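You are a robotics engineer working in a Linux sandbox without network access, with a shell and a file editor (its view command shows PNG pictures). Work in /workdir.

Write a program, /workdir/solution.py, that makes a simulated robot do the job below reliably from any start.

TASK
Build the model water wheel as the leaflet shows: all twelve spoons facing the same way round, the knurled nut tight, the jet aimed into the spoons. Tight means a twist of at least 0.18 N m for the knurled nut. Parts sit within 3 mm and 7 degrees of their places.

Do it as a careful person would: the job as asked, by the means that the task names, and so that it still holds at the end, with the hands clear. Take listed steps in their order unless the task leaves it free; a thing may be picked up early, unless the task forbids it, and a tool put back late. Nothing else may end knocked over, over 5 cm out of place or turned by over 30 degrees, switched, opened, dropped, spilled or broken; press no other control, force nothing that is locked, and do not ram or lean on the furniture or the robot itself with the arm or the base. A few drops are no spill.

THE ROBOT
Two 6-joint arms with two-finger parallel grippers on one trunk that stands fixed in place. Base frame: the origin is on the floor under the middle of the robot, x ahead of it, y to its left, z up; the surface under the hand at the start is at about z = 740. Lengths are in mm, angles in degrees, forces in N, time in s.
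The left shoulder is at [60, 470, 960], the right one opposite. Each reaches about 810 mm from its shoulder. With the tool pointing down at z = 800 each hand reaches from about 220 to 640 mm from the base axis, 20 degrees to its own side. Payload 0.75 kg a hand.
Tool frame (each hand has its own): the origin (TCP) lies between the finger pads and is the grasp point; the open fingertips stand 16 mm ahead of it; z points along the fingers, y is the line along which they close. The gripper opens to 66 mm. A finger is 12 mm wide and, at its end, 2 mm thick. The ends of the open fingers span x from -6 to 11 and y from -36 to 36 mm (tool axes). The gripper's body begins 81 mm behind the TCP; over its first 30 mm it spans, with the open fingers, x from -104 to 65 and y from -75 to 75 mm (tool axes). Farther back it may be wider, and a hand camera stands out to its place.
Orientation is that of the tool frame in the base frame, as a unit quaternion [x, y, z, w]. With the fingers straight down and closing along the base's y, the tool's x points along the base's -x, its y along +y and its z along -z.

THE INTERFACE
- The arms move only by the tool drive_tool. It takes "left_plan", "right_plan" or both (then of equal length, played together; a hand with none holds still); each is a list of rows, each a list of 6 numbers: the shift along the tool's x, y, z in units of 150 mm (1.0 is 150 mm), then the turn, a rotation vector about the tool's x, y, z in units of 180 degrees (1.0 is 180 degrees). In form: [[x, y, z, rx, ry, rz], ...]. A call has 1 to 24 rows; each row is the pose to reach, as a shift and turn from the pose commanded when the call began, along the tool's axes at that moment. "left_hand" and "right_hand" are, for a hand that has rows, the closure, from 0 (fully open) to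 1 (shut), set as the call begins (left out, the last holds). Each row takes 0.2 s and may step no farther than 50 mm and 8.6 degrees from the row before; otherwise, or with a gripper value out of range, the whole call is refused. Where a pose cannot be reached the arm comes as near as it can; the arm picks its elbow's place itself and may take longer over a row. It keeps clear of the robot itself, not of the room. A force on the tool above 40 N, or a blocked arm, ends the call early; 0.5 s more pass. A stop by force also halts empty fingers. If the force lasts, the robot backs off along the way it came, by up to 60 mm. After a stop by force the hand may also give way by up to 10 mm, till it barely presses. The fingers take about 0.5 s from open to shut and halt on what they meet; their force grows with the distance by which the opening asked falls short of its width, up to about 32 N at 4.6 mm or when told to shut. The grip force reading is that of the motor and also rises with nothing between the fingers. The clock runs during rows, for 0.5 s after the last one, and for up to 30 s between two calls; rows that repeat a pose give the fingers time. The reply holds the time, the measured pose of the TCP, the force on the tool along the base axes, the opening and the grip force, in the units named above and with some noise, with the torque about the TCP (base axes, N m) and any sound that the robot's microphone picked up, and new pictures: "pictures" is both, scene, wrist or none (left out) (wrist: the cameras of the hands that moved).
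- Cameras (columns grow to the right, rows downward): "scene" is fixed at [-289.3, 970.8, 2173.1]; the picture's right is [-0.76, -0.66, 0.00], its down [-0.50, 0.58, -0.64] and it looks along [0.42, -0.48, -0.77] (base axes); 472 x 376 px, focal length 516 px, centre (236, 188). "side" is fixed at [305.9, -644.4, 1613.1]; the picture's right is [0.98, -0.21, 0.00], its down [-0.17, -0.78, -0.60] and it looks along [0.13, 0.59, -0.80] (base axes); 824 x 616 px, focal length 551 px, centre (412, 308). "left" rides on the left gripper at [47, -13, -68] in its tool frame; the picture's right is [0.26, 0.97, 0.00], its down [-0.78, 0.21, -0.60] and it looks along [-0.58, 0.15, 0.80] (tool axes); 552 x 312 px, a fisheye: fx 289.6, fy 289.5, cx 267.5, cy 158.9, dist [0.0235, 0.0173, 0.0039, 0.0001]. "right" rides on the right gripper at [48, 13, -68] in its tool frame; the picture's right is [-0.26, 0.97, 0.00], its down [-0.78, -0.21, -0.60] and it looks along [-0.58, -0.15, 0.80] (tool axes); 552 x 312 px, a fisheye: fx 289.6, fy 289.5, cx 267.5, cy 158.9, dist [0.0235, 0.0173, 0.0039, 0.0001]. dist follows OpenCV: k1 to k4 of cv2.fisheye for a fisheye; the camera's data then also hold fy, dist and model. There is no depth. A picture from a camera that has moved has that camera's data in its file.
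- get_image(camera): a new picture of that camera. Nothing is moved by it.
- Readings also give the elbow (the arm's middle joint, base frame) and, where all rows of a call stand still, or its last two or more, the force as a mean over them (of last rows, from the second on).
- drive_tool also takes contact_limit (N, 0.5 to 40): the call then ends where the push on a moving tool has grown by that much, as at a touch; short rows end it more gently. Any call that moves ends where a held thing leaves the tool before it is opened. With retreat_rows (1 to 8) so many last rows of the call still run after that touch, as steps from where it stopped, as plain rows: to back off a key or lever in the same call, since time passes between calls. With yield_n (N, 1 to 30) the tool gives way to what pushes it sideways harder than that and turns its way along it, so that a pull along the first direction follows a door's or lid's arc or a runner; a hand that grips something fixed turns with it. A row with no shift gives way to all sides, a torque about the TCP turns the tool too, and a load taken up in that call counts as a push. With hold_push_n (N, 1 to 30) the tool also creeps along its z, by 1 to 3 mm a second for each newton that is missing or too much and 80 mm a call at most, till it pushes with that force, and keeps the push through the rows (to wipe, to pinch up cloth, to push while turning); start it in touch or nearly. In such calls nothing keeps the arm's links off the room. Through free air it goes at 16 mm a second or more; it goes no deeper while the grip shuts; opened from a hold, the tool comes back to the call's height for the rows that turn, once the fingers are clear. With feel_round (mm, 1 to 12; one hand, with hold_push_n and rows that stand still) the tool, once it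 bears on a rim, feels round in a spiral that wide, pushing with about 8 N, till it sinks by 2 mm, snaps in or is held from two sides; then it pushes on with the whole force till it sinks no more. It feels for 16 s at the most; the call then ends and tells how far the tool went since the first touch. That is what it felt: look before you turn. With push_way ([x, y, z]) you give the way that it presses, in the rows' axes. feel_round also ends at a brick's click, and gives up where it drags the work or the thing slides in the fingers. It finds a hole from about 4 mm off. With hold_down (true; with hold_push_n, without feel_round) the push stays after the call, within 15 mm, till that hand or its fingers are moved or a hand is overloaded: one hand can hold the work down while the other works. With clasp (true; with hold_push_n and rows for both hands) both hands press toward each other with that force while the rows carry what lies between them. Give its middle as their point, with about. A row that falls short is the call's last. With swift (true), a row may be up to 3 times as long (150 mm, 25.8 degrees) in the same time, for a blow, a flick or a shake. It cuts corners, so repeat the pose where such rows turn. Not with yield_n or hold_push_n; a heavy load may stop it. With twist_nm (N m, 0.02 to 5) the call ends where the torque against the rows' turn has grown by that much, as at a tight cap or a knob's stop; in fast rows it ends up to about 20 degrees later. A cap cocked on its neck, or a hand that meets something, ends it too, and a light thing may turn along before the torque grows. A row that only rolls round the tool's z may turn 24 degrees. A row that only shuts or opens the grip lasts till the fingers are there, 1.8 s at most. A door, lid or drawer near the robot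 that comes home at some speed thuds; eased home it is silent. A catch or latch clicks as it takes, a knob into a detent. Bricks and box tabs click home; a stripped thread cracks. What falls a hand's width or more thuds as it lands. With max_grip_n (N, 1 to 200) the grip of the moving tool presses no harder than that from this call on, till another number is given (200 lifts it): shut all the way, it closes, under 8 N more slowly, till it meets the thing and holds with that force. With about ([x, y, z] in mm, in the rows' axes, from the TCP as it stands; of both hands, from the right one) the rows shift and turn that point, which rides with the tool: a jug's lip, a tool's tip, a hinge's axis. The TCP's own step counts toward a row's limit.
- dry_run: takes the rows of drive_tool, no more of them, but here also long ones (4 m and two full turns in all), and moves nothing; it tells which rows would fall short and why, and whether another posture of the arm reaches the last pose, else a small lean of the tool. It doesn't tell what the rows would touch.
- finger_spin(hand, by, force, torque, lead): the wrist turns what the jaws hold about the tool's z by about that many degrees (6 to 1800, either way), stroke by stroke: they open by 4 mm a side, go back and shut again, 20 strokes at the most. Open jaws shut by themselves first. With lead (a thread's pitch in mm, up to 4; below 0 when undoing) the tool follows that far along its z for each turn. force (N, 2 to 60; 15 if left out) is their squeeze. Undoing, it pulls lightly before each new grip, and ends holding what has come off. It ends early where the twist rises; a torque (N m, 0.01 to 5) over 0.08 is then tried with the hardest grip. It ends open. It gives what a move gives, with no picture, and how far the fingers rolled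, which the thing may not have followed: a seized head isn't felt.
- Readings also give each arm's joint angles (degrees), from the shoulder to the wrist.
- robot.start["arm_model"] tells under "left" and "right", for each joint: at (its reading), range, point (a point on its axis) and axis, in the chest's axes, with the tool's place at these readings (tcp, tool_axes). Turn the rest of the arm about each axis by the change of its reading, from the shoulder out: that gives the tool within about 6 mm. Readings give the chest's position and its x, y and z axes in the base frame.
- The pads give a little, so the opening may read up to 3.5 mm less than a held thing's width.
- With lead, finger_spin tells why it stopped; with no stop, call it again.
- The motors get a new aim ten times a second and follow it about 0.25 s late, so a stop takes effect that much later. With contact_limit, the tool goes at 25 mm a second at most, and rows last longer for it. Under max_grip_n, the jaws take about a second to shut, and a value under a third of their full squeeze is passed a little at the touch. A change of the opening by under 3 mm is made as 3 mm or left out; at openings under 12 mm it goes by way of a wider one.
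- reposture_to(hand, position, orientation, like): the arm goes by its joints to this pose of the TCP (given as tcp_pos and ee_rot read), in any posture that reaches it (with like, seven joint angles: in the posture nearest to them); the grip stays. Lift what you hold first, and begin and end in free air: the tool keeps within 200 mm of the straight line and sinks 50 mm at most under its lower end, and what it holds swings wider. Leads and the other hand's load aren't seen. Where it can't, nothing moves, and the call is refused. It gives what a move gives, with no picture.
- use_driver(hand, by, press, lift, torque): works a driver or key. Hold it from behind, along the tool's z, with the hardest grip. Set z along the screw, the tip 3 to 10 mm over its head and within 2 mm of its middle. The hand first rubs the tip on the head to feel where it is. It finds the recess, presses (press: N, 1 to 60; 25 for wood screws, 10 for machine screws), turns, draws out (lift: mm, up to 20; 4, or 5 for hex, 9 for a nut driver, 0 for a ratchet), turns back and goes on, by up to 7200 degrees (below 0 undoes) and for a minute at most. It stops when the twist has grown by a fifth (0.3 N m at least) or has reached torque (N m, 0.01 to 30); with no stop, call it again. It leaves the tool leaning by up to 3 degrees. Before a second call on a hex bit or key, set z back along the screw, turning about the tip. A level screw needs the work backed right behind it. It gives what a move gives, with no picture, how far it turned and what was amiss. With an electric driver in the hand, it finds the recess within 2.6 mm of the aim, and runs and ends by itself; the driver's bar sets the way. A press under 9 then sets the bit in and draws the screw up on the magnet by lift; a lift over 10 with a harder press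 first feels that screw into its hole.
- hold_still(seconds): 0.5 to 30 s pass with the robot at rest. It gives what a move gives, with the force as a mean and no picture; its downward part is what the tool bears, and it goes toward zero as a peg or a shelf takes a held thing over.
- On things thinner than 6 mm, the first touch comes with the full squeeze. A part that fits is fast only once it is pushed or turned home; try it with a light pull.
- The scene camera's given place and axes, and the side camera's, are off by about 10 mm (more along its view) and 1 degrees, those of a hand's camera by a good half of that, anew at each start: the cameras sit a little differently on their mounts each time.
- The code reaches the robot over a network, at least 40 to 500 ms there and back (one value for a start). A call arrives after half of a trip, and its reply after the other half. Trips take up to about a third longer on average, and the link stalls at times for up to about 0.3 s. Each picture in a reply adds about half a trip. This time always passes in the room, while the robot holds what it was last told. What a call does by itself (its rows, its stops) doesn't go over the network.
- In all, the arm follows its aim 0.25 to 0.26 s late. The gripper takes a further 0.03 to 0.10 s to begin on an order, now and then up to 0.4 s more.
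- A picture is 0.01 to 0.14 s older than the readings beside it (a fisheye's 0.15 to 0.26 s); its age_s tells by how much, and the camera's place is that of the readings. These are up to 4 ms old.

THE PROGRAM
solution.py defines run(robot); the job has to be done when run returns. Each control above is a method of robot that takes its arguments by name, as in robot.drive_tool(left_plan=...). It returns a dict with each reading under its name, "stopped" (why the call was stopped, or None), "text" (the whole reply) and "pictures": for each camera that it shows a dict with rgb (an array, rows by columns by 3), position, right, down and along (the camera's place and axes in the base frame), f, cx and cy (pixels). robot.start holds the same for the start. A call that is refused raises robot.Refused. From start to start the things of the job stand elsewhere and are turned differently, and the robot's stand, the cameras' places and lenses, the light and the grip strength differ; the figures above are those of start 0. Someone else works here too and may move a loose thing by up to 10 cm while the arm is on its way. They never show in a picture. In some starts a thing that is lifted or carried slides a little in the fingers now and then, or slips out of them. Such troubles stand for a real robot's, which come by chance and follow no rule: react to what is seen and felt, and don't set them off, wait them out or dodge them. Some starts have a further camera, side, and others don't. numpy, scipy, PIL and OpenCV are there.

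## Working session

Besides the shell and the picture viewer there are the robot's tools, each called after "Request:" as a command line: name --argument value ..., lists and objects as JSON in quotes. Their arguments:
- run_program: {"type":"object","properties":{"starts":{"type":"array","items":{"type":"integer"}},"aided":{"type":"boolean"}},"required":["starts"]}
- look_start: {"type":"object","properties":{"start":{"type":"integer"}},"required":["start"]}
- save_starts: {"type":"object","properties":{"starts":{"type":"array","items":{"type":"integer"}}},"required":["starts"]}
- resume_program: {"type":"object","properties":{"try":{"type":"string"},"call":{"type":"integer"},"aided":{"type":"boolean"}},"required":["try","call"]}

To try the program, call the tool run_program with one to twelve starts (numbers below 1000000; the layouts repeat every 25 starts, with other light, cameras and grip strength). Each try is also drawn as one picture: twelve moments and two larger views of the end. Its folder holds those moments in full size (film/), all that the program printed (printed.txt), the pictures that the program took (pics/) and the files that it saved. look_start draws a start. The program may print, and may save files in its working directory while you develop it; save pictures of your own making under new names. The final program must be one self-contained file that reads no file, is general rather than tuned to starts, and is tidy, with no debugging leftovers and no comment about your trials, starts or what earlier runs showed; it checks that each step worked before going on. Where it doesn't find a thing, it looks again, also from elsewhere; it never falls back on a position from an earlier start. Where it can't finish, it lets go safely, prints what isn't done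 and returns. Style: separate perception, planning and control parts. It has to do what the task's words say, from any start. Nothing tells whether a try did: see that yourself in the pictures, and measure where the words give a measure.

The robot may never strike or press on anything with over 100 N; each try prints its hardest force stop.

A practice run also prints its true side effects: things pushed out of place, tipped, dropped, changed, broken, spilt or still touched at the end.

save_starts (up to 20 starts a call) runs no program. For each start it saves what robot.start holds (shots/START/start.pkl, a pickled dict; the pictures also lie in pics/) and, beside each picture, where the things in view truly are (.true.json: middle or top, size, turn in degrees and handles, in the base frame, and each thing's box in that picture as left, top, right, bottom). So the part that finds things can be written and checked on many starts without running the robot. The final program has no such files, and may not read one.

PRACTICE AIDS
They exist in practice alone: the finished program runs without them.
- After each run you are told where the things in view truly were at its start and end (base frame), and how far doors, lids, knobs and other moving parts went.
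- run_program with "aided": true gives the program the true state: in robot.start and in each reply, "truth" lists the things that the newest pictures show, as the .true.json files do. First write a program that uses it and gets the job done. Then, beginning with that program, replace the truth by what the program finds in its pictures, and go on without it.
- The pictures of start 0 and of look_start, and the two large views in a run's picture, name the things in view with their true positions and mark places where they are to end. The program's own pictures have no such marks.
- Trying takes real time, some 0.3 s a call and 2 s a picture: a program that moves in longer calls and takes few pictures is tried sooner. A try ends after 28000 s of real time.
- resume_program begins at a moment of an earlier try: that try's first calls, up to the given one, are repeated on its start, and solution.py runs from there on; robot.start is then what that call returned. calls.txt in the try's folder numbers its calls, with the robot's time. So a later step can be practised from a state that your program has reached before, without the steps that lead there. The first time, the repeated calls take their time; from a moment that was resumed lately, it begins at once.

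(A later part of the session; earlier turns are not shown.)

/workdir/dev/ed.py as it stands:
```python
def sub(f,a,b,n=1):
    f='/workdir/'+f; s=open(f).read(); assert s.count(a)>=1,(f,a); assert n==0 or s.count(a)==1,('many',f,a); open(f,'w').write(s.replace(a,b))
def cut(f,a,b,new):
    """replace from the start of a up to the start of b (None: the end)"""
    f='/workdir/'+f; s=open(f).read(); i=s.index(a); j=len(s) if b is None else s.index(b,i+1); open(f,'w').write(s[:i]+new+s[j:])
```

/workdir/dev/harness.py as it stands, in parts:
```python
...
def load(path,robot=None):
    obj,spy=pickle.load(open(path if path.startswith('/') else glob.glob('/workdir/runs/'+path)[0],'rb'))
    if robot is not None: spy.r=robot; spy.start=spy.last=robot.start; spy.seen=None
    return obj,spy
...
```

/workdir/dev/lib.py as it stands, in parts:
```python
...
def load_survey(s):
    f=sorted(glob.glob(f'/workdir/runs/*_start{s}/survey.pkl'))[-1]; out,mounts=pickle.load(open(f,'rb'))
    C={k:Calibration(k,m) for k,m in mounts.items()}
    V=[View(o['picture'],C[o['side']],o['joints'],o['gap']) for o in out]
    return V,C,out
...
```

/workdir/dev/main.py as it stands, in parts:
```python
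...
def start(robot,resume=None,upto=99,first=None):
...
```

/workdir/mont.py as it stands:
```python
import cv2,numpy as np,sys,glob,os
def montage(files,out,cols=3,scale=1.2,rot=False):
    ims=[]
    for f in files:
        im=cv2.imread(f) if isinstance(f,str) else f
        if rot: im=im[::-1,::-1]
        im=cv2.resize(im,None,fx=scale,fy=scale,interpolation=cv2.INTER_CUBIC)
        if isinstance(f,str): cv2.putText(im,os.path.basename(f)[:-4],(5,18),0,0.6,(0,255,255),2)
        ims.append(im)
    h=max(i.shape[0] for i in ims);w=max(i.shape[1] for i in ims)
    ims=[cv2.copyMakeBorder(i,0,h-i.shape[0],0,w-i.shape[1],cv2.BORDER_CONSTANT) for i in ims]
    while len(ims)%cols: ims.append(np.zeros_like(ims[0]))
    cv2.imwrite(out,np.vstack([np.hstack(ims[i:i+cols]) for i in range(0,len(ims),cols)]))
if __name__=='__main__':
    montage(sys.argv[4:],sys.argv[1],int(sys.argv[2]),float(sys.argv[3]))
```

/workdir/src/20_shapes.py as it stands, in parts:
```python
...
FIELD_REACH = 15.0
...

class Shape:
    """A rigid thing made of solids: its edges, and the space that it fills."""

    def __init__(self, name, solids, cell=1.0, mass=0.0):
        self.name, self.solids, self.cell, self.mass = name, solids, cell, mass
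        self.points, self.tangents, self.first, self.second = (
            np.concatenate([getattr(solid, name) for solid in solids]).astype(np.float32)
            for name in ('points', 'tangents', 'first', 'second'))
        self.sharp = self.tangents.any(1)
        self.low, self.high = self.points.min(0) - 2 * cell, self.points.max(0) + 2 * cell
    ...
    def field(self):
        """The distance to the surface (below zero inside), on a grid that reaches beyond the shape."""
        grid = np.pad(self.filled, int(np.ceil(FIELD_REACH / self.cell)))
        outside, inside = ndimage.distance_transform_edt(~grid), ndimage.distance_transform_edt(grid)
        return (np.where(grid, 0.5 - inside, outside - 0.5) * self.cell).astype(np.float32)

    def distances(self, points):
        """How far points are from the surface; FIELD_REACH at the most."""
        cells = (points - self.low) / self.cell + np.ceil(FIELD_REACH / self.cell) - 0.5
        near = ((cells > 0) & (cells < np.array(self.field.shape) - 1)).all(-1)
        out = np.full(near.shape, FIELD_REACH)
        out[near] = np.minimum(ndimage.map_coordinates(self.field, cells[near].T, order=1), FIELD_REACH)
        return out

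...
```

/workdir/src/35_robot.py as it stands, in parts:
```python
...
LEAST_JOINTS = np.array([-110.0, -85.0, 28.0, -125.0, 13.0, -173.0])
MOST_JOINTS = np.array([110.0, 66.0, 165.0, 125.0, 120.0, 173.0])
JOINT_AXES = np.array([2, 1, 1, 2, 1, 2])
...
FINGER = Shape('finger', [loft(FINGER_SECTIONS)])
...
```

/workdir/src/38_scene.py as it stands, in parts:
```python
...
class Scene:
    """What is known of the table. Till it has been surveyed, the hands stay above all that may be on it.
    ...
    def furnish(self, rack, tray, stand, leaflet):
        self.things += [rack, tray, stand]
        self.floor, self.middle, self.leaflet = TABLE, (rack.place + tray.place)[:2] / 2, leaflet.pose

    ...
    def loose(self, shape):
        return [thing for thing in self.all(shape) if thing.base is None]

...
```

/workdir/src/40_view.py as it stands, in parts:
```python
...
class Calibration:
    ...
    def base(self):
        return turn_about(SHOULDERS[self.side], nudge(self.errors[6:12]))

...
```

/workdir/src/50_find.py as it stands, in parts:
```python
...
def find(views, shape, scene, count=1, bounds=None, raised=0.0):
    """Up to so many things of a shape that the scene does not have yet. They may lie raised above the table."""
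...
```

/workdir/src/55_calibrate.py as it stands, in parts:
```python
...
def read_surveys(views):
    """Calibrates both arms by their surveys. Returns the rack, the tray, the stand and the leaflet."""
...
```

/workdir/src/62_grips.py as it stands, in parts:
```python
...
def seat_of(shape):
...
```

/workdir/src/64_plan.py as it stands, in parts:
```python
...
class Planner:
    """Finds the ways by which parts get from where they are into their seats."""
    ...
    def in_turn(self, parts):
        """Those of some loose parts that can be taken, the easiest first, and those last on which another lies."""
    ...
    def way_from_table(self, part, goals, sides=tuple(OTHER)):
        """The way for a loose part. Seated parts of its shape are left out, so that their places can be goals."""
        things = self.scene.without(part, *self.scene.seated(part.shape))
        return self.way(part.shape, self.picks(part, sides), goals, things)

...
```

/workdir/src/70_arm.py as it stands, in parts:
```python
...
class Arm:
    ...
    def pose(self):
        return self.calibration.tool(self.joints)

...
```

```bash
cd /workdir; cat src/80_job.py; cat dev/main.py
```

```text
# ----------------------------------------------------------------------------------------------------------------
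# The job
# ----------------------------------------------------------------------------------------------------------------

ATTEMPTS = 10
TIGHT_TWIST, MOST_STROKES = 0.25, 30


class Job:
    """The steps of the leaflet. Each is checked, and tried again if it did not work."""

    def __init__(self, robot):
        self.crew = Crew(robot)
        self.arms, self.scene, self.planner = self.crew.arms, self.crew.scene, self.crew.planner
        self.missing = {}

    def steps(self):
        def fitting(shape):
            return f'fit the {shape.name}', partial(self.fit, shape, 1)

        spoons = [(f'fit spoon {count}', partial(self.fit, SPOON, count)) for count in range(1, SLOTS + 1)]
        return [('find the parts', self.find_parts), fitting(WASHER), fitting(HUB), *spoons,
                ('check the spoons', self.check_spoons), fitting(COVER), fitting(NUT), ('tighten the nut', self.tighten),
                fitting(PULLEY), fitting(NOZZLE), ('take the hands away', self.clear_hands)]

    def persist(self, name, step):
        """Returns whether the step was done in the end."""
        trouble = None
        for _ in range(ATTEMPTS):
            try:
                if trouble:
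                    self.recover(trouble)
                step()
                return True
            except Trouble as error:
                print(f'{name}: {error}')
                trouble = error
        return False

    def recover(self, trouble):
        """Frees the hands, and brings the scene up to date after some trouble."""
        for arm in self.arms.values():
            if arm.load is not None and arm.gap < EMPTY_GAP:
                self.missing[arm.load.shape] = np.r_[arm.held()[0].centre[:2], TABLE + 20]
                arm.load = arm.grip = None
        for arm in self.arms.values():
            self.crew.withdraw(arm)
        if isinstance(trouble, Astray):
            if trouble.thing.base is None and trouble.thing.shape is not STAND:
                self.missing[trouble.thing.shape] = trouble.thing.centre
                self.scene.things[:] = self.scene.without(trouble.thing)
            else:
                self.find_stand()
        for arm in self.arms.values():
            if arm.load is not None and arm.load.merit < POOR_MERIT:
                self.crew.put_down(arm)

    def free_arm(self, point):
        """The empty hand that is nearest to a point, with the other out of its way."""
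        arm = min((arm for arm in self.arms.values() if arm.load is None),
                  key=lambda arm: np.linalg.norm(point - SHOULDERS[arm.side]))
        self.crew.park(arm.mate)
        return arm

    def survey(self):
        for arm in self.arms.values():
            if arm.gap < FULL_GAP - 3:
                arm.set_gap(FULL_GAP)
        return self.crew.survey(self.arms[RIGHT]) + self.crew.survey(self.arms[LEFT])

    def find_parts(self):
        views = self.survey()
        self.scene.furnish(*read_surveys(views))
        for shape in LOOKS:
            self.scene.things += find(views, shape, self.scene, SLOTS if shape is SPOON else 1)

    def find_stand(self):
        stand = self.scene.all(STAND)[0]
        point = stand.place + 60 * UP
        views = self.crew.inspect(self.free_arm(point), point, 4, 240)
        self.scene.move(stand, find_landmark(views, STAND, stand.place[:2] + [[-260], [260]]).pose)

    def search(self, shape, views, bounds=None):
        """Adds a part of a shape to the scene, if the views show one on the table or on the stand."""
        for raised in (0, 25, 50):
            found = find(views, shape, self.scene, 1, bounds, raised)
            self.scene.things += found
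            if found:
                return True
        return False

    def search_near(self, shape, point):
        arm, views = self.free_arm(point), []
        for height, reach in ((180, 140), (270, 240)):
            views += self.crew.inspect(arm, point, 3, height)
            if self.search(shape, views, point[:2] + [[-reach], [reach]]):
                return

    def base_for(self, shape):
        return self.scene.all(seat_of(shape).base)[0]

    def free_places(self, shape):
        """For each pose of a shape's seat, whether no part is in it."""
        places = (self.base_for(shape).pose @ seat_of(shape).poses)[:, :3, 3]
        return np.array([all(np.linalg.norm(place - part.place) > 8 for part in self.scene.seated(shape)) for place in places])

    def choose(self, shape):
        """A loose part of a shape, and its way. It is looked for where it went missing, or else everywhere."""
        if shape in self.missing:
            self.search_near(shape, self.missing.pop(shape))
        if not self.scene.loose(shape) and not self.search(shape, self.survey()):
            raise Trouble(f'no {shape.name} is to be seen')
        for part in self.planner.in_turn(self.scene.loose(shape)):
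            way = self.planner.way_from_table(part, self.base_for(shape).pose @ seat_of(shape).poses)
            if way:
                return part, way
        part = self.scene.loose(shape)[0]
        self.crew.check_part(part, self.crew.inspect(self.free_arm(part.centre), part.centre, 3))
        raise Trouble(f'the hands cannot get at the {shape.name}')

    def fetch(self, shape):
        """Takes up a part. Returns the views of its base that were taken for it."""
        part, way = self.choose(shape)
        base, poses, last = self.base_for(shape), seat_of(shape).poses, way.holds[-1]
        turn = self.planner.wheel_turn(last, base.pose @ poses, self.free_places(shape)) if shape is SPOON else 0
        if turn:
            self.crew.turn_wheel(base, turn * 360 // SLOTS)
        base_views = []
        if turn or shape is not SPOON or not self.scene.seated(SPOON):
            base_views = self.look_at_base(self.arms[last.side], shape)
        for arm in (self.arms[way.holds[0].side], self.arms[way.holds[0].side].mate):
            self.crew.park(arm.mate)
            views = self.crew.inspect(arm, part.centre, 2)
            self.crew.check_part(part, views)
            way = self.planner.way_from_table(part, base.pose @ poses[self.free_places(shape)], [arm.side])
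            if way:
                self.crew.take(arm, part, way.holds[0].grip, views)
                return base_views
        raise Trouble(f'the hands cannot get at the {shape.name}')

    def look_at_base(self, arm, shape):
        base, seat = self.base_for(shape), seat_of(shape)
        self.crew.park(arm.mate)
        views = self.crew.inspect(arm, apply(base.pose, seat.poses[:, :3, 3].mean(0) + seat.entry / 2 * UP), 2)
        self.crew.check_base(base, views, laden=base.shape is HUB)
        return views

    def carrier(self):
        return next((arm for arm in self.arms.values() if arm.load is not None), None)

    def fit(self, shape, count):
        """Sees to it that so many parts of a shape are in their places."""
        while len(self.scene.seated(shape)) < count:
            if self.carrier():
                self.crew.check_load(self.carrier(), self.carrier().look())
            base_views = [] if self.carrier() else self.fetch(shape)
            base, places = self.base_for(shape), seat_of(shape).poses[self.free_places(shape)]
            for _ in range(3):
                arm = self.carrier()
                grip = arm.grip._replace(pose=inverse(arm.load.pose))
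                way = self.planner.way_from_hand(arm.side, shape, grip, base.pose @ places)
                if way is None:
                    self.crew.put_down(arm)
                    raise Trouble(f'the {shape.name} has to be taken anew')
                if len(way.holds) == 1:
                    break
                self.crew.pass_over(arm, way.holds[1])
            else:
                raise Trouble(f'the {shape.name} still lies wrongly in the hand')
            self.crew.park(arm.mate)
            place = places[self.planner.goal_costs(arm.side, shape, [grip], base.pose @ places).argmin()]
            self.crew.seat(arm, base, place, [view for view in base_views if view.calibration is arm.calibration])
            view = self.crew.release(arm, arm.grip.gap, picture=True)
            self.scene.things.append(Thing(shape, base.pose @ place, base))
            self.check_seated(arm, self.scene.things[-1], place, view)

    def check_seated(self, arm, part, place, view):
        """Checks that a part is in its place, from more sides if one view does not show it. If not, it is loose."""
        base = part.base
        if not sits([view], part, place, self.scene):
            views = self.crew.inspect(arm, part.centre, 2)
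            self.crew.check_base(base, views, laden=base.shape is HUB)
            if not sits(views, part, place, self.scene):
                part.base = None
                self.crew.check_part(part, views)
                raise Trouble(f'the {part.shape.name} is not in its place')

    def check_spoons(self):
        """Looks the wheel over; spoons that are not in their slots are fitted again."""
        self.fit(SPOON, SLOTS)
        hub = self.base_for(SPOON)
        views = self.crew.inspect(self.free_arm(hub.centre), hub.centre, 4, 190)
        self.crew.check_base(hub, views, laden=True)
        slots = seat_of(SPOON).poses
        for spoon in self.scene.seated(SPOON):
            if not sits(views, spoon, min(slots, key=lambda slot: deviation(SPOON, hub.pose @ slot, spoon.pose)), self.scene):
                spoon.base = None
        if len(self.scene.seated(SPOON)) < SLOTS:
            raise Trouble('a spoon is not in its slot')

    def tighten(self):
        """One hand holds the wheel by a spoon, and the other turns the nut till both feel the twist."""
        hub, nut = self.base_for(NUT), self.scene.seated(NUT)[0]
        plans = self.planner.tightenings(nut)
        if not plans:
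            raise Trouble('the hands cannot both get at the wheel')
        stroke, spoon, grip = plans[0]
        arm = self.arms[stroke.side]
        self.look_at_base(arm.mate, NUT)
        arm.mate.set_gap(grip.gap)
        self.crew.move(arm.mate, backed(spoon.pose @ grip.pose))
        self.crew.reach(arm.mate, spoon.pose @ grip.pose)
        self.crew.shut(arm.mate, grip)
        self.crew.check_base(hub, self.crew.inspect(arm, nut.place, 2, 130), laden=True)

        def tools():
            return [shift(nut.place) @ rz(turn) @ stroke.grip.pose for turn in stroke.headings]

        arm.set_gap(stroke.grip.gap)
        self.crew.move(arm, backed(tools()[0]))
        self.crew.reach(arm, tools()[0])
        squeeze, idle = GENTLE_SQUEEZE, 0
        for _ in range(MOST_STROKES):
            self.crew.shut(arm, stroke.grip, squeeze)
            tight = self.turn_nut(arm, tools(), nut.place)
            arm.set_gap(stroke.grip.gap)
            if tight:
                view = arm.go_straight(backed(arm.pose), pace=5, picture=True)
            else:
                view = arm.go_along(tools()[::-1], picture=True)
            gap = self.check_nut(nut, view, 0 if tight else PITCH * np.ptp(stroke.headings) / 360)
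            if tight:
                break
            idle += gap < 0.8
            squeeze = GENTLE_SQUEEZE + 3 * max(idle - 2, 0)
        self.crew.release(arm.mate, grip.gap)
        if not tight or gap > 2:
            raise Trouble('the nut is not tight on the cover')

    def turn_nut(self, arm, tools, centre):
        """Makes one stroke, a little at a time. Returns whether the nut was tight before its end."""
        for first in range(1, len(tools), 4):
            arm.go_along([shift(-0.7 * UP) @ tool for tool in tools[first:first + 4]], free=False)
            twists = arm.twist_about(centre), -arm.mate.twist_about(centre)
            if np.mean(twists) > TIGHT_TWIST and min(twists) > TIGHT_TWIST - 0.06:
                return True
        return False

    def check_nut(self, nut, view, sunk):
        """Sees where the nut is after it should have sunk by so much. Returns how far it is above the cover."""
        hub, lowest = nut.base, DRUM_TOP + COVER_TOP + NUT_HEIGHT / 2
        nut.pose = hub.pose @ shift(0, 0, max(apply(inverse(hub.pose), nut.place)[2] - sunk, lowest))
        laden, others = self.scene.laden(hub), self.scene.without(hub, *self.scene.borne_by(hub))
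        self.scene.move(hub, align([view], laden, np.array([1, 1, 0.1, 0.05, 0.05, 1]), NARROW, others).pose)
        nut.pose = refit([view], nut, np.array([0.3, 0.3, 1.5, 0.3, 0.3, 0.3]), self.scene.things).pose
        return apply(inverse(hub.pose), nut.place)[2] - lowest

    def clear_hands(self):
        for arm in self.arms.values():
            if arm.load is not None:
                self.crew.put_down(arm)
        for arm in self.arms.values():
            self.crew.park(arm)


def run(robot):
    job = Job(robot)
    steps = job.steps()
    for index, (name, step) in enumerate(steps):
        if not job.persist(name, step):
            print('Not done:', ', '.join(name for name, _ in steps[index:-1]))
            job.persist(*steps[-1])
            return
    print('The water wheel is built.')
"""dev runner: the real Job with logging, snapshots, checkpoints. RESUME='run_dir/ck_x.pkl' resumes."""
from lib import *
import lib, copyreg, traceback, resource
def _shape(name,k): return [v for v in vars(lib).values() if isinstance(v,Shape) and v.name==name][k]
def _red(sh):
    same=[v for v in vars(lib).values() if isinstance(v,Shape) and v.name==sh.name]; return _shape,(sh.name,[id(v) for v in same].index(id(sh)))
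copyreg.pickle(Shape,_red)
View.__getstate__=lambda s:{**s.__dict__,'tensors':{},'rgb':None,'free':None}
View.__copy__=lambda s:(lambda v:(v.__dict__.update(s.__dict__),v)[1])(View.__new__(View))
from t9 import wdesc
class Spy:
    def __init__(s,r): s.r=r; s.start=r.start; s.n=0; s.last=r.start; s.seen=None
    def __getstate__(s): return {'n':s.n}
    def __setstate__(s,d): s.__dict__.update(d)
    def __getattr__(s,name):
        if name.startswith('__') or name=='r': raise AttributeError(name)
        if name=='Refused': return s.r.Refused
        def f(**k):
            rep=getattr(s.r,name)(**k); s.n+=1; s.last=rep; s.seen=rep.get('truth') or s.seen
            for w in ('thud','crack','click'):
                if w in rep['text']: log('SOUND',w)
            return rep
        return f
S=[None]
def log(*a):
    with open('log.txt','a') as f: print(S[0].n if S[0] else 0,*[np.round(x,1) if isinstance(x,np.ndarray) else f'{x:.2f}' if isinstance(x,float) else x for x in a],file=f)
def patch(owner,name):
    def deco(f):
        old=getattr(owner,name); setattr(owner,name,lambda *a,**k:f(old,*a,**k))
    return deco
def caller(skip=('<lambda>','_')):
    return [f.name for f in traceback.extract_stack()[:-1] if '/src/' in f.filename][-1]
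@patch(Arm,'view_of')
def _(old,s,reply):
    v=old(s,reply); v.n=S[0].n; return v
@patch(lib,'refit')
def _(old,views,thing,sd,others,guesses=(),pivot=None,**k):
    t=time.process_time(); f=old(views,thing,sd,others,guesses,pivot,**k); tag=caller().replace('refit_','')
    st=np.r_[f.centre-thing.centre,step_between(thing.pose,f.pose)[3:]]
    log(' ',tag,thing.shape.name,views[-1].calibration.side[0],len(views),'m',float(f.merit),st,f'{time.process_time()-t:.1f}s')
    if not(tag=='sits' and glob.glob(f'o{S[0].n:04d}_sits*')): cv2.imwrite(f'o{S[0].n:04d}_{tag}_{thing.shape.name}.jpg',overlay(views[-1],f.pieces(),1.5,[o for o in others if o is not thing]),[1,80])
    with open('refits.pkl','ab') as o: pickle.dump((S[0].n,tag,views,thing,sd,list(others),pivot,f),o)
    return f
@patch(Planner,'way')
def _(old,s,shape,*a,**k):
    t=time.process_time(); w=old(s,shape,*a,**k); log('  way',caller()[4:],wdesc(shape,w),f'{time.process_time()-t:.1f}s'); return w
@patch(Crew,'shut')
def _(old,s,arm,grip,*a):
    try: old(s,arm,grip,*a)
    finally: log('  shut',arm.side[0],'gap',float(arm.gap),'of',grip.width)
@patch(Crew,'reach')
def _(old,s,arm,goal):
    try: old(s,arm,goal)
    finally: log('  reach',step_between(arm.pose,goal))
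@patch(Crew,'lower')
def _(old,s,arm,goal,entry):
    follow=arm.follow; out=[]
    def f(aims,*a,**k):
        r=follow(aims,*a,**k); d=apply(inverse(goal),(arm.pose@arm.load.pose)[:3,3]); out.append(('o' if len(aims)>12 else '')+f'{d[0]:.1f},{d[1]:.1f},{(arm.pose@arm.load.pose-goal)[2,3]:.1f}'); return r
    arm.follow=f
    try: return old(s,arm,goal,entry)
    finally: del arm.follow; log('  lower',' '.join(out))
@patch(Crew,'turn_wheel')
def _(old,s,hub,angle): log('  turn_wheel',angle); return old(s,hub,angle)
@patch(Crew,'put_down')
def _(old,s,arm): log('  put_down'); return old(s,arm)
@patch(Arm,'twist_about')
def _(old,s,p):
    t=old(s,p); TW.append(f'{t*100:.0f}'); return t
TW=[]
@patch(Job,'check_nut')
def _(old,s,*a):
    g=old(s,*a); log('  nut gap',float(g),'twists',' '.join(TW)); TW.clear(); return g
@patch(lib,'find')
def _(old,views,shape,*a,**k):
    t=time.process_time(); f=old(views,shape,*a,**k); log('  find',shape.name,' '.join(f'{x.merit:.2f}' for x in f),f[0].centre if len(f)==1 else '',f'{time.process_time()-t:.0f}s'); return f
@patch(Job,'choose')
def _(old,s,shape):
    part,way=old(s,shape); log('  chose',shape.name,part.centre); return part,way
@patch(Job,'recover')
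def _(old,s,trouble):
    log('TROUBLE',trouble); 
    if S[0].seen: pickle.dump(S[0].seen,open(f'truth{S[0].n}.pkl','wb'))
    return old(s,trouble)
def start(robot,resume=None,upto=99,first=None):
    if resume:
        job,spy,index=pickle.load(open('/workdir/runs/'+resume,'rb')); spy.r=robot; spy.start=spy.last=robot.start; spy.seen=None
    else: spy=Spy(robot); job=Job(spy); index=0
    S[0]=spy; steps=job.steps(); t0=time.time()
    for k,(name,step) in list(enumerate(steps))[index:upto]:
        log('STEP',k,name); ok=job.persist(name,step)
        if not ok: log('FAILED',name); print('NOT DONE',name); job.persist(*steps[-1]); break
        pickle.dump((job,spy,k+1),open(f'ck_{k+1}.pkl','wb'))
    log('END',f'cpu {time.process_time():.0f}s wall {time.time()-t0:.0f}s mem {resource.getrusage(0).ru_maxrss//1024}MB')
```

```bash
cd /workdir; cat dev/lib.py dev/ed.py dev/rf.py dev/m.py; cat dev/t9.py dev/t13.py; ls runs runs/022_start6 | head -60; free -m
```

```text
import sys,glob,pickle,time,json,os
sys.path[:0]=['/workdir/dev','/workdir']
for _f in sorted(glob.glob('/workdir/src/*.py')): exec(compile(open(_f).read(),_f,'exec'))
from mont import montage
np.set_printoptions(suppress=True,linewidth=200,precision=2)
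def load_survey(s):
    f=sorted(glob.glob(f'/workdir/runs/*_start{s}/survey.pkl'))[-1]; out,mounts=pickle.load(open(f,'rb'))
    C={k:Calibration(k,m) for k,m in mounts.items()}
    V=[View(o['picture'],C[o['side']],o['joints'],o['gap']) for o in out]
    return V,C,out
def bright(rgb,g=0.75): return (255*(rgb[...,::-1]/255.)**g).astype(np.uint8)
def overlay(v,things,scale=2,others=()):
    im=cv2.resize(bright(v.rgb),None,fx=scale,fy=scale,interpolation=cv2.INTER_CUBIC)
    for t in things:
        for p in trace_edges(v,t,others).pixels: cv2.circle(im,tuple(np.round(((p+0.5)*scale-0.5)*16).astype(int)),10,(255,255,0),-1,cv2.LINE_AA,4)
    return im
def closeup(v,things,P,half,size=400,others=(),draw=True):
    z=unit(P-v.place); x=unit(np.cross(v.pose[:3,1],z)); y=np.cross(z,x); g=np.linspace(-half,half,size)
    m=v.pixels(P+g[None,:,None]*x+g[:,None,None]*y).astype(np.float32)
    im=bright(cv2.remap(v.rgb,m,None,cv2.INTER_LANCZOS4))
    for t in things if draw else ():
        d=trace_edges(v,t,others).points-v.place; d=d*(np.linalg.norm(P-v.place)/(d@z))[:,None]
        for p in (np.c_[d@x,d@y]+half)/(2*half)*(size-1): cv2.circle(im,tuple(np.round(p*16).astype(int)),12,(255,255,0),-1,cv2.LINE_AA,4)
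    return im
def mosaic(V,z=750,step=1.5,xr=(200,760),yr=(-620,620)):
    x,y=np.meshgrid(np.arange(xr[1],xr[0],-step),np.arange(yr[1],yr[0],-step),indexing='ij'); P=np.stack([x,y,0*x+z],-1); acc=0;n=0
    for v in V:
        px=v.pixels(P); d=P-v.place; w=v.shows(px)*(-unit(d)[...,2])**6; acc=acc+sample(v.rgb,px)*w[...,None]; n=n+w
    return bright(acc/(n[...,None]+1e-9))
def load_cal(s):
    V,C,out=load_survey(s); e,P=pickle.load(open(f'/workdir/v/cal{s}.pkl','rb'))
    for k in C: C[k].errors,C[k].wood=e[k]
    for v in V: v.locate()
    W=[Thing(a,p) for a,p in zip((RACK,TRAY,STAND),P)]
    T={}
    for o in out:
        for t in o['truth']: T[(t['name'],tuple(t['centre'])) if 'spoon' in t['name'] else t['name']]=t
    return V,C,W,T
SH={k.name:k for k in(RACK,TRAY,STAND,*LOOKS)}
def load_leaf(s): return Thing(LEAFLET,pickle.load(open(f'/workdir/v/leaf{s}.pkl','rb')))
def load_scene(s):
    V,C,W,T=load_cal(s); K=[Thing(SH[n],p) for n,p in pickle.load(open(f'/workdir/v/things{s}.pkl','rb'))]
    sc=Scene(); sc.furnish(*K[:3],load_leaf(s)); sc.things+=K[3:]; return V,C,sc,Planner(sc,C)
def sub(f,a,b,n=1):
    f='/workdir/'+f; s=open(f).read(); assert s.count(a)>=1,(f,a); assert n==0 or s.count(a)==1,('many',f,a); open(f,'w').write(s.replace(a,b))
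def cut(f,a,b,new):
    """replace from the start of a up to the start of b (None: the end)"""
    f='/workdir/'+f; s=open(f).read(); i=s.index(a); j=len(s) if b is None else s.index(b,i+1); open(f,'w').write(s[:i]+new+s[j:])
from main import *
@cache
def index(run,side):
    fs=sorted(glob.glob(f'/workdir/runs/{run}/pics/*_{side}.json'),key=lambda f:int(f.split('/')[-1].split('_')[0])); J=[json.load(open(f)) for f in fs]
    return fs,np.array([[*j['position'],*np.multiply(j['along'],100)] for j in J])
def restore(run,v):
    if v.rgb is None:
        fs,P=index(run,v.calibration.side); c=tool_pose(v.calibration.side,v.joints)@v.calibration.mount
        d=np.linalg.norm(P-np.r_[c[:3,3],100*c[:3,2]],axis=1); N=np.array([int(f.split('/')[-1].split('_')[0]) for f in fs])
        k=np.argmin(d+0.003*abs(N-1.09*v.n)); v.file=fs[k][:-4]+'png'
        v.rgb=np.ascontiguousarray(cv2.imread(v.file)[...,::-1]); v.locate()
    return v
def refits(run,test=lambda n,tag,thing:True):
    f=open(f'/workdir/runs/{run}/refits.pkl','rb')
    while True:
        try: n,tag,views,thing,sd,others,pivot,fd=pickle.load(f)
        except EOFError: return
        if test(n,tag,thing): yield n,tag,[restore(run,v) for v in views],thing,sd,others,pivot,fd
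import importlib.util
def raw(name,file):
    import ast
    t=ast.parse(open(glob.glob(f'/workdir/src/{file}*')[0]).read()); d=[x for x in t.body if getattr(x,'name','')==name]
    exec(compile(ast.Module(d,[]),name,'exec'),vars(lib)); return getattr(lib,name)
refit=raw('refit','58')
import sys,glob,cv2,numpy as np
# usage: m.py run pattern[,pattern] cols width
fs=sorted(sum([glob.glob(f"{'/tmp/mm' if sys.argv[1]=='mm' else '/workdir/runs/'+sys.argv[1]+'*'}/{p}") for p in sys.argv[2].split(',')],[])); cols=int(sys.argv[3]); w=int(sys.argv[4]); ims=[]
for f in fs:
    im=cv2.imread(f); im=cv2.resize(im,(w,int(w*im.shape[0]/im.shape[1])),interpolation=cv2.INTER_AREA); cv2.putText(im,f.split('/')[-1][:-4],(3,14),0,.5,(0,0,255),1); ims.append(im)
h=max(i.shape[0] for i in ims); ims=[np.pad(i,((0,h-i.shape[0]),(0,0),(0,0))) for i in ims]; ims+=[0*ims[0]]*(-len(ims)%cols)
cv2.imwrite('/workdir/v/a.png',np.vstack([np.hstack(ims[k:k+cols]) for k in range(0,len(ims),cols)]))
from lib import *
def gdesc(shape,g):
    tip=apply(g.pose,PINCH); z=g.pose[:3,2]
    if shape is SPOON:
        face=abs(g.pose[1,1])>.7
        return f"{'F' if face else 'E'}{'-+'[int(z[2 if face else 1]>0)]}x{tip[0]:.0f}l{np.degrees(np.arcsin(z[0])):.0f}c{'rb'[int(g.pose[0,0]>0)]}"
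    return f"w{g.width:.0f}l{angle_between(z,-UP):.0f}"
def wdesc(shape,w): return 'NONE' if w is None else f'{w.cost:.1f} '+' > '.join(h.side[0].upper()+':'+gdesc(shape,h.grip) for h in w.holds)
if __name__=='__main__':
  for s in map(int,sys.argv[1:]):
    V,C,W,T=load_cal(s); K=[Thing(SH[n],p) for n,p in pickle.load(open(f'/workdir/v/things{s}.pkl','rb'))]
    sc=Scene(); sc.furnish(*K[:3],load_leaf(s)); sc.things+=K[3:]; P=Planner(sc,C); stand=K[2]; out=[]; t=time.time(); passes=0
    for sh in (WASHER,HUB,SPOON,COVER,NUT,PULLEY,NOZZLE):
        seat=seat_of(sh); base=sc.all(seat.base)[0]; goals=base.pose@seat.poses
        while sc.loose(sh):
            order=P.in_turn(sc.loose(sh)); w=None
            for part in order:
                w=P.way_from_table(part,goals)
                if w: break
            if w is None: part=sc.loose(sh)[0]
            if w is None or len(w.holds)>(2 if sh is SPOON else 1) or w.cost>(17 if sh is SPOON else 9): out.append(f'{sh.name}{"" if w else part.centre.round()} '+wdesc(sh,w)+('' if order else ' nopick'))
            passes+=len(w.holds)-1 if w else 0
            part.pose=goals[len(sc.seated(sh))]; part.base=base
            if sh is NUT:
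                T=P.tightenings(part); out.append('tight '+' '.join(f'{x[0].side[0]}{np.ptp(x[0].headings)}/{x[0].cost:.0f}' for x in T))
            if sh is HUB:
                part.pose=goals[0]; T=[P.stroke(sd,SLEEVE_GRIPS,part.pose,K[:3],150) for sd in C]; out.append('turn '+' '.join(f'{x.side[0]}{np.ptp(x.headings)}' for x in T if x))
    print(s,f'{time.time()-t:.0f}s p{passes}','; '.join(out),flush=True)
from lib import *
cases=[(1,546,223),(1,397,399),(3,390,402),(5,392,113),(5,287,261),(7,377,393),(8,246,207),(9,514,398),(14,287,312),(17,464,456),(19,347,303),(21,323,67),(22,632,355),(23,233,439),(24,251,324),(2,505,397),(18,340,307),(4,234,272)]
ims=[]
for s,x,y in cases:
    V,C,W,T=load_cal(s); K=[Thing(SH[n],p) for n,p in pickle.load(open(f'/workdir/v/things{s}.pkl','rb'))]
    p=min((k for k in K if k.shape is SPOON),key=lambda k:np.linalg.norm(k.centre[:2]-[x,y]))
    v=best_views([v for v in V if v.calibration.side=='left'],p.centre,1)[0]
    im=closeup(v,[p],p.centre,60,250); cv2.putText(im,f'{s}',(3,14),0,.5,(0,0,255),1); ims.append(im)
    sk=apply(p.pose,SPOON.skin); st=apply(p.pose,[[4,0,0],[40,0,0]])
    print(s,p.centre.round(),'yaw',round(heading(p.pose[:2,0])),'up in spoon',p.pose[2,:3].round(2),'low',(sk[:,2].min()-740).round(1),'stem z',(st[:,2]-740).round(1),'near',sorted([(round(float(distances_to([k],sk).min()),1),k.shape.name) for k in K if k is not p])[:2])
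cv2.imwrite('/workdir/v/a.png',np.vstack([np.hstack(ims[k:k+6]) for k in range(0,len(ims),6)]))
runs:
003_start0
004_start0
004_start1
005_start0
005_start12
005_start5
006_start16
006_start23
006_start4
007_start0
007_start7
008_start0
009_start1
009_start10
009_start11
009_start12
009_start2
009_start3
009_start4
009_start5
009_start6
009_start7
009_start8
009_start9
010_start2
010_start7
011_start7
012_start7
013_start7
014_start7
015_start7
016_start7
017_start13
017_start18
017_start2
017_start7
018_start7
019_start7
020_start7
021_start13
021_start14
021_start15
021_start16
021_start17
021_start18
021_start19
021_start20
021_start21
021_start22
021_start23
021_start24
022_start18
022_start2
022_start4
022_start6

runs/022_start6:
calls.txt
ck_1.pkl
               total        used        free      shared  buff/cache   available
Mem:            3984         352        3410          13         452        3632
Swap:              0           0           0
```

```bash
cd /workdir; export OMP_NUM_THREADS=1 OPENBLAS_NUM_THREADS=1; cd dev; python3 t13.py; sed -n 1,90p ../runs/022_start6/log.txt | cut -c1-170; df -h /workdir | tail -1; du -sh /workdir/runs
```

```text
1 [546. 223. 757.] yaw 1 up in spoon [ 0.   -0.9   0.44] low 9.2 stem z [17.6 17.7] near [(-1.3, 'rack'), (15.0, 'cover')]
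1 [397. 399. 749.] yaw -177 up in spoon [ 0.01 -0.51  0.86] low -1.4 stem z [8.9 9.3] near [(1.9, 'rack'), (9.5, 'spoon')]
3 [390. 402. 745.] yaw 171 up in spoon [-0.   -0.99 -0.14] low -1.9 stem z [5.  4.9] near [(-0.2, 'rack'), (9.9, 'spoon')]
5 [392. 113. 751.] yaw -150 up in spoon [-0.18 -0.85 -0.49] low -1.0 stem z [17.4 10.8] near [(-2.0, 'rack'), (0.4, 'stand')]
5 [287. 261. 750.] yaw -74 up in spoon [ 0.01 -0.47  0.88] low -0.9 stem z [ 9.5 10. ] near [(2.0, 'rack'), (15.0, 'cover')]
7 [377. 393. 745.] yaw 171 up in spoon [ 0.01 -1.   -0.04] low -1.4 stem z [5.  5.4] near [(-0.2, 'rack'), (15.0, 'cover')]
8 [246. 207. 746.] yaw -96 up in spoon [ 0.01 -0.99 -0.13] low -1.2 stem z [5.6 5.9] near [(0.4, 'rack'), (15.0, 'cover')]
9 [514. 398. 748.] yaw 6 up in spoon [0.05 0.98 0.18] low -1.1 stem z [6.2 7.9] near [(-0.3, 'rack'), (15.0, 'cover')]
14 [287. 312. 745.] yaw 90 up in spoon [ 0.02 -1.    0.01] low -1.3 stem z [4.8 5.6] near [(-0.0, 'rack'), (15.0, 'cover')]
17 [464. 456. 746.] yaw 1 up in spoon [ 0.04 -1.    0.08] low -1.7 stem z [5.  6.3] near [(-0.4, 'rack'), (15.0, 'cover')]
19 [347. 303. 746.] yaw 95 up in spoon [-0.01 -1.    0.  ] low 0.1 stem z [6.3 5.9] near [(-0.0, 'rack'), (15.0, 'cover')]
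21 [323.  67. 746.] yaw -175 up in spoon [ 0.01 -1.    0.  ] low -0.7 stem z [5.3 5.9] near [(2.7, 'rack'), (15.0, 'cover')]
22 [632. 355. 746.] yaw 6 up in spoon [ 0.02 -1.    0.09] low -1.2 stem z [5.5 6.2] near [(0.4, 'rack'), (15.0, 'cover')]
23 [233. 439. 746.] yaw -68 up in spoon [-0.03  1.   -0.  ] low 0.4 stem z [6.5 5.4] near [(1.5, 'rack'), (4.7, 'spoon')]
24 [251. 324. 750.] yaw -90 up in spoon [-0.01 -0.51  0.86] low -0.9 stem z [10.5 10.1] near [(1.4, 'rack'), (15.0, 'cover')]
2 [502. 396. 750.] yaw -180 up in spoon [ 0.02 -0.6   0.8 ] low 0.3 stem z [ 9.4 10.3] near [(0.8, 'rack'), (15.0, 'cover')]
18 [337. 304. 744.] yaw -90 up in spoon [-0.03  1.   -0.02] low -1.1 stem z [5.2 4.2] near [(2.0, 'rack'), (15.0, 'cover')]
4 [228. 270. 744.] yaw -92 up in spoon [-0.04  1.    0.03] low -1.0 stem z [5.2 4. ] near [(6.4, 'rack'), (15.0, 'cover')]
0 STEP 0 find the parts
43   find hub 0.95 [ 567.8 -243.6  784.3] 3s
43   find cover 1.13 [ 389.3 -428.6  756.1] 2s
43   find washer 1.05 [ 437.8 -247.2  752.9] 1s
43   find nozzle 0.96 [ 471.4 -390.3  773.6] 6s
43   find pulley 0.83 [ 714.  -336.1  749.3] 4s
43   find spoon 0.90 0.89 0.89 0.87 0.86 0.86 0.84 0.82 0.79 0.79 0.77 0.76  10s
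43   find nut 1.01 [ 670.7 -448.3  747.1] 2s
43 STEP 1 fit the washer
43   way from_table 11.7 R:w40l0 > L:w40l150 1.0s
43   chose washer [ 437.8 -247.2  752.9]
46   base stand l 2 m 1.06 [ 0.1  0.3  0.4 -0.1 -0.2  0. ] 0.1s
50   loose washer r 2 m 1.11 [ 0.4  0.   0.1 -0.1  1.3  0.1] 0.1s
50   way from_table 9.3 R:w40l30 0.9s
52   loose washer r 3 m 1.13 [-0.3  0.1  0.9 -1.   0.2  0.4] 0.1s
55   reach [-0.8  0.   0.  -0.  -0.  -0. ]
56   shut r gap 36.30 of 40
57   held washer r 1 m 1.17 [ 0.2  1.1 -0.2  0.6  0.1  0.1] 0.0s
57   way from_hand 1.6 R:w40l29 0.0s
59   held washer r 1 m 1.13 [ 1.1  0.9 -0.5  0.5 -0.2 -0. ] 0.0s
59   base stand r 1 m 1.08 [-0.4  1.3  0.1  0.1  0.  -0.4] 0.0s
60   held washer r 1 m 1.09 [ 1.3  1.1 -0.7  0.9 -0.6 -0.2] 0.0s
60   base stand r 2 m 1.11 [ 0.3 -0.2  0.1  0.1  0.   0.2] 0.1s
72   lower 0.5,0.9,73.7 0.6,1.2,69.1 0.2,0.6,57.6 0.5,0.6,49.3 0.4,0.6,41.4 0.9,0.5,37.4 0.3,0.3,28.7 0.6,1.6,23.4 0.2,0.7,13.3 0.2,1.3,8.6 o1.2,1.5,4.8 0.6,1.9,-0.9
74   sits washer r 1 m 1.23 [ 0.9  0.3 -0.6 -2.  -0.3 -0. ] 0.0s
74 STEP 2 fit the hub
74   way from_table 3.3 R:w24l30 0.0s
74   chose hub [ 567.8 -243.6  784.3]
78   base stand r 2 m 1.09 [ 1.   0.7  0.6  0.3 -0.1  0.1] 0.1s
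80   loose hub r 2 m 0.98 [ 0.8 -0.1  0.6  0.3  0.   0. ] 0.1s
80   way from_table 3.3 R:w24l30 0.0s
83   loose hub r 3 m 0.91 [-0.1  0.2 -0.1 -0.3  0.1  0.3] 0.1s
85   reach [ 0.1  0.1 -0.7 -0.1  0.4  0.4]
86   shut r gap 23.20 of 23.60
87   held hub r 1 m 1.00 [-1.1  0.4  0.2 -0.  -0.5 -0.6] 0.0s
87   way from_hand 1.2 R:w24l30 0.0s
90   held hub r 1 m 0.62 [  2.2   4.    0.9 -12.1 -32.9   0.3] 0.8s
90 TROUBLE the hub has slid in the hand
92   held hub r 1 m 0.64 [ 0.  0. -0.  0. -0.  0.] 0.9s
92   way from_hand NONE 0.9s
92   put_down
107 TROUBLE the hub has to be taken anew
109   way from_table 3.2 R:w24l30 0.0s
109   chose hub [ 510.7 -539.6  775.6]
113   base stand r 2 m 1.10 [-1.  -1.6 -0.7 -0.1 -0.   0.1] 0.1s
116   loose hub r 2 m 0.79 [ 0.6 -0.9 -0.9  2.3 -4.6  1.8] 0.1s
116   way from_table 3.3 R:w24l30 0.0s
118   loose hub r 3 m 1.00 [-0.   0.   0.  -0.1  0.2  8.1] 0.1s
122   reach [ 0.5  0.3  1.1 -0.1  0.1  0. ]
123   shut r gap 22.80 of 23.60
124   held hub r 1 m 0.70 [ 0.2 -0.4 -0.8 -0.1  0.  -1.3] 0.6s
124   way from_hand 1.1 R:w24l30 0.0s
126   held hub r 1 m 0.74 [ 0.2  0.4 -1.1  0.1  0.1 -2.1] 0.8s
126   base stand r 3 m 1.07 [-0.  -0.  -0.  -0.1  0.   0.2] 0.1s
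127   held hub r 1 m 0.72 [ 0.1  0.3 -0.8  0.2  0.2  0.6] 0.7s
127   base stand r 4 m 1.06 [ 0.1  0.1 -0.  -0.1  0.  -0.1] 0.1s
137   lower -0.4,-0.9,64.1 -0.1,0.7,59.7 -1.8,0.3,48.8 -1.0,0.3,44.4 -0.8,-0.0,32.9 -0.7,0.2,25.5 -0.4,-0.5,19.5 -0.9,0.0,9.5 -0.1,-0.3,5.2 0.2,-0.1,0.1
139   sits hub r 1 m 0.76 [ 0.8  0.6 -0.1  0.1 -0.   0.7] 0.0s
139 STEP 3 fit spoon 1
139   way from_table 2.0 L:F-x31l-15cr 0.0s
139   chose spoon [417.9 251.2 764.6]
144   base hub l 2 m 0.98 [ -0.4  -1.4  -0.4   0.   -0.1 -21.2] 0.5s
146   loose spoon l 2 m 0.98 [-0.5  0.6 -0.7  2.2  0.5 -0.3] 0.1s
146   way from_table 2.2 L:F-x31l-15cr 0.0s
149   loose spoon l 3 m 0.95 [ 0.1 -0.1 -0.5  0.3 -0.3  0.2] 0.1s
153   reach [ 0.3  0.6  1.4 -0.2  0.  -0.2]
154   shut l gap 5.10 of 6.10
155   held spoon l 1 m 0.96 [ 0.  -0.1  0.8  0.6  0.7  0.8] 0.0s
155   way from_hand 1.5 L:F-x31l-14cr 0.0s
157   held spoon l 1 m 0.83 [ 0.   0.1  1.  -0.1  0.1  0.8] 0.0s
157   base hub l 3 m 1.02 [-0.1  0.1  0.   0.  -0.1 -0. ] 0.1s
158   held spoon l 1 m 0.81 [ 0.   0.1  1.2 -0.   0.4  1. ] 0.0s
158   base hub l 4 m 1.01 [-0.1  0.1  0.  -0.  -0.1 -0. ] 0.1s
163   lower -0.7,-0.5,16.2 0.2,0.1,10.7 0.6,0.6,2.9 -0.3,-0.0,1.9 o-0.6,-0.6,0.6
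165   sits spoon l 1 m 0.84 [ 1.5 -0.3  0.1  0.1  2.1 -0.9] 0.0s
165   sits spoon l 1 m 0.79 [-0.   0.1  0.8  0.2 -1.2 -0.5] 0.0s
165 STEP 4 fit spoon 2
165   way from_table 2.0 L:F-x31l-15cr 0.0s
165   chose spoon [418.1 371.4 764.2]
169   loose spoon l 2 m 0.94 [-0.4 -0.1 -0.2 -0.1  0.6  0.2] 0.1s
169   way from_table 2.0 L:F-x31l-15cr 0.0s
171   loose spoon l 3 m 0.94 [ 0.   0.1  0.2  0.2 -0.1  0. ] 0.1s
174   reach [-0.1  0.   0.  -0.1 -0.3  0.1]
175   shut l gap 5.10 of 6.10
176   held spoon l 1 m 0.95 [ 0.2 -0.   0.3  0.5  1.   0.5] 0.0s
176   way from_hand 1.5 L:F-x31l-14cr 0.0s
179   held spoon l 1 m 0.82 [-0.3  0.1  0.2 -0.2  0.6  0.8] 0.0s
179   base hub l 1 m 0.99 [ 0.   0.1 -0.6 -0.1 -0.  -0.1] 0.0s
180   held spoon l 1 m 0.91 [-0.3  0.2  0.4  0.2 -0.1  0.5] 0.0s
180   base hub l 2 m 1.01 [-0.  -0.4  0.  -0.  -0.  -0.2] 0.1s
/dev/vda        252G  4.3G   77G   6% /
2.3G	/workdir/runs
```

View /workdir/v/a.png

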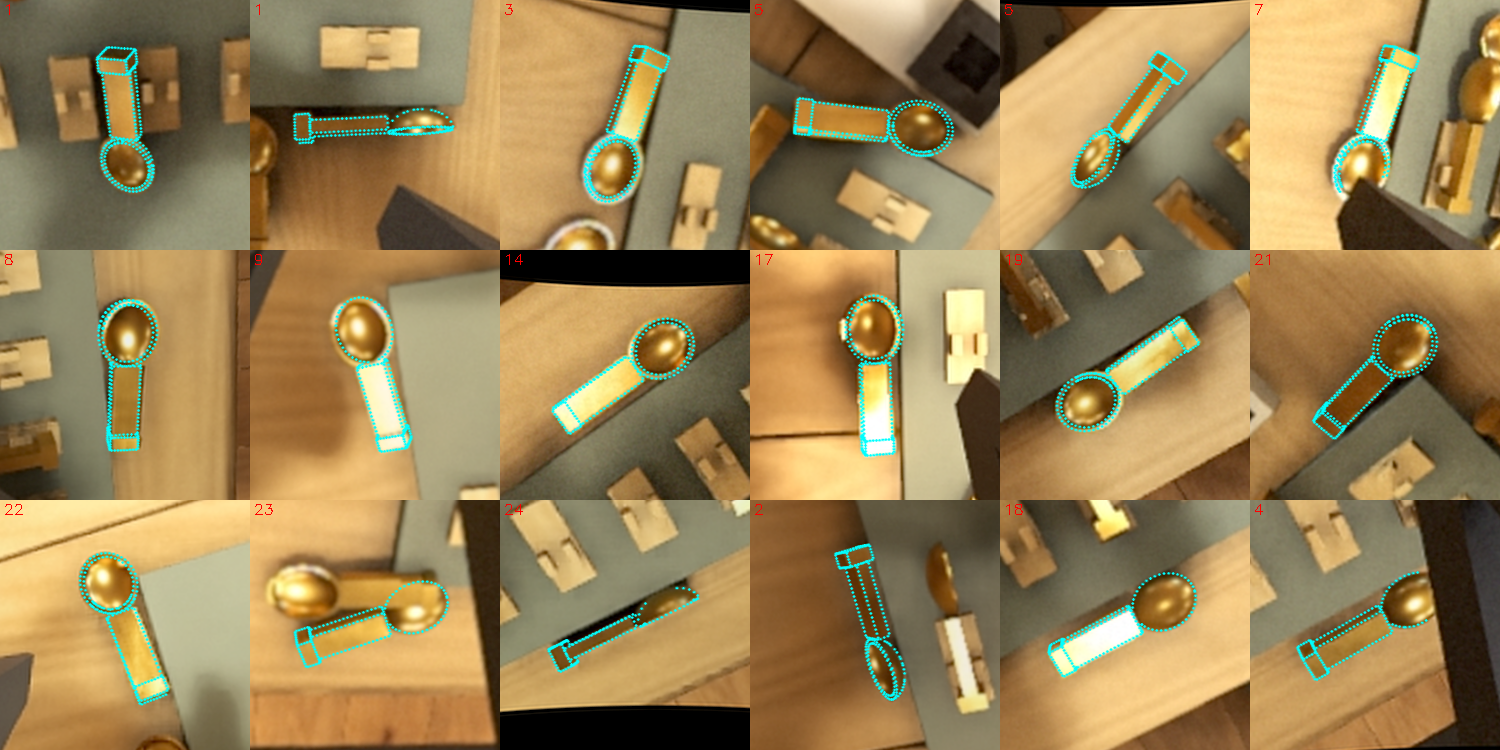

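```bash
cd /workdir/dev; export OMP_NUM_THREADS=1 OPENBLAS_NUM_THREADS=1; cat > t21.py <<'E'
import tracemalloc
from lib import *
import lib
def wrapm(owner,name,lim=25):
    old=getattr(owner,name)
    def f(*a,**k):
        c0,p0=tracemalloc.get_traced_memory(); tracemalloc.reset_peak(); r=old(*a,**k); c,p=tracemalloc.get_traced_memory()
        if (p-c0)/1e6>lim: print(name,f'base {c0/1e6:.0f} extra {(p-c0)/1e6:.0f} kept {(c-c0)/1e6:.0f}',flush=True)
        return r
    setattr(owner,name,f)
tracemalloc.start()
for n in ('proposals','edge_scores','pair_costs','calibrate','at_home','settle','windows'): wrapm(lib,n)
wrapm(Chart,'__init__'); wrapm(Planner,'room_costs'); wrapm(Planner,'goal_costs'); wrapm(Planner,'meeting'); wrapm(Shape,'distances')
V,C,out=load_survey(int(sys.argv[1])); del out
sc=Scene(); sc.furnish(*read_surveys(V))
for sh in LOOKS:
    sc.things+=find(V,sh,sc,12 if sh is SPOON else 1)
print('now',tracemalloc.get_traced_memory()[0]/1e6); del V
print('now',tracemalloc.get_traced_memory()[0]/1e6)
P=Planner(sc,C)
for sh in (WASHER,HUB,SPOON):
    seat=seat_of(sh); base=sc.all(seat.base)[0]; goals=base.pose@seat.poses
    for part in P.in_turn(sc.loose(sh))[::5]: w=P.way_from_table(part,goals)
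    part.pose=goals[0]; part.base=base
E
python3 t21.py 6 | uniq | head -50
```

```text
calibrate base 125 extra 26 kept 17
distances base 132 extra 52 kept 4
distances base 134 extra 209 kept 14
distances base 149 extra 100 kept 7
distances base 156 extra 56 kept 4
distances base 161 extra 26 kept 2
__init__ base 162 extra 26 kept 7
__init__ base 168 extra 25 kept 7
proposals base 189 extra 40 kept 0
distances base 162 extra 89 kept 6
distances base 168 extra 42 kept 3
now 173.578221
now 49.460004
goal_costs base 50 extra 46 kept 0
goal_costs base 50 extra 319 kept 0
room_costs base 51 extra 65 kept 0
goal_costs base 51 extra 319 kept 0
room_costs base 51 extra 33 kept 0
distances base 56 extra 44 kept 3
goal_costs base 55 extra 58 kept 0
```

```bash
cd /workdir/dev; export OMP_NUM_THREADS=1 OPENBLAS_NUM_THREADS=1; cat > /tmp/e1.py <<'E'
from ed import *
sub('src/20_shapes.py','''class Shape:
    """A rigid thing''','''def depths_in(grid, most):
    """For each cell of a grid, how many cells away the nearest unset one is; the most is exact."""
    flat = np.array([cv2.distanceTransform(np.uint8(layer), cv2.DIST_L2, cv2.DIST_MASK_PRECISE) for layer in grid])
    across = -np.square(np.arange(-most, most + 1.0))[:, None, None]
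    return np.sqrt(ndimage.grey_erosion(np.square(np.minimum(flat, most)), structure=across))


class Shape:
    """A rigid thing''')
cut('src/20_shapes.py','''        grid = np.pad(self.filled, int(''','''    def distances(self''','''        margin = int(np.ceil(FIELD_REACH / self.cell))
        grid = np.pad(self.filled, margin)
        return np.where(grid, 0.5 - depths_in(grid, margin + 1), depths_in(~grid, margin + 1) - 0.5) * self.cell

''')
sub('src/20_shapes.py','how many cells away the nearest unset one is; the most is exact.','how many cells away the nearest one is that is not set, up to a most.')
sub('src/35_robot.py','66.0, 165.0','69.5, 165.0')
E
cat > /tmp/f0.py <<'E'
from lib import *
import sys
out={s.name:s.field for s in (HUB,SPOON,RACK,FINGER)}
if sys.argv[1]=='w': pickle.dump(out,open('/tmp/f.pkl','wb'))
else:
    o=pickle.load(open('/tmp/f.pkl','rb'))
    for k in o: print(k,out[k].dtype,abs(np.minimum(o[k],15)-np.minimum(out[k],15)).max())
print(time.process_time())
E
PYTHONPATH=. python3 /tmp/f0.py w; PYTHONPATH=. python3 /tmp/e1.py; PYTHONPATH=. python3 /tmp/f0.py r; cat t18.py
```

```text
from rf import *
for run in sys.argv[1:]:
    line=''
    for n,tag,views,thing,sd,others,pivot,fd in refits(run,lambda n,tag,t:t.shape is SPOON and tag in('loose','held','pass_over')):
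        if tag=='loose' and len(views)==2: line+=f'\n{n} up{fd.pose[2,1]:+.1f}:'
        tw=refit(views,fd.at(fd.pose@rx(180)),sd,[o for o in others if o is not thing],pivot=pivot)
        line+=f' {tag[0]}{(fd.merit-tw.merit)*100:+.0f}'
    print(run,line)Traceback (most recent call last):
  File "/tmp/f0.py", line 1, in <module>
    from lib import *
  File "/workdir/dev/lib.py", line 3, in <module>
    for _f in sorted(glob.glob('/workdir/src/*.py')): exec(compile(open(_f).read(),_f,'exec'))
                                                      ~~~~^^^^^^^^^^^^^^^^^^^^^^^^^^^^^^^^^^^^
  File "/workdir/src/10_base.py", line 11, in <module>
    import cv2
ModuleNotFoundError: No module named 'cv2'
Traceback (most recent call last):
  File "/tmp/f0.py", line 1, in <module>
    from lib import *
  File "/workdir/dev/lib.py", line 3, in <module>
    for _f in sorted(glob.glob('/workdir/src/*.py')): exec(compile(open(_f).read(),_f,'exec'))
                                                      ~~~~^^^^^^^^^^^^^^^^^^^^^^^^^^^^^^^^^^^^
  File "/workdir/src/10_base.py", line 11, in <module>
    import cv2
ModuleNotFoundError: No module named 'cv2'
```

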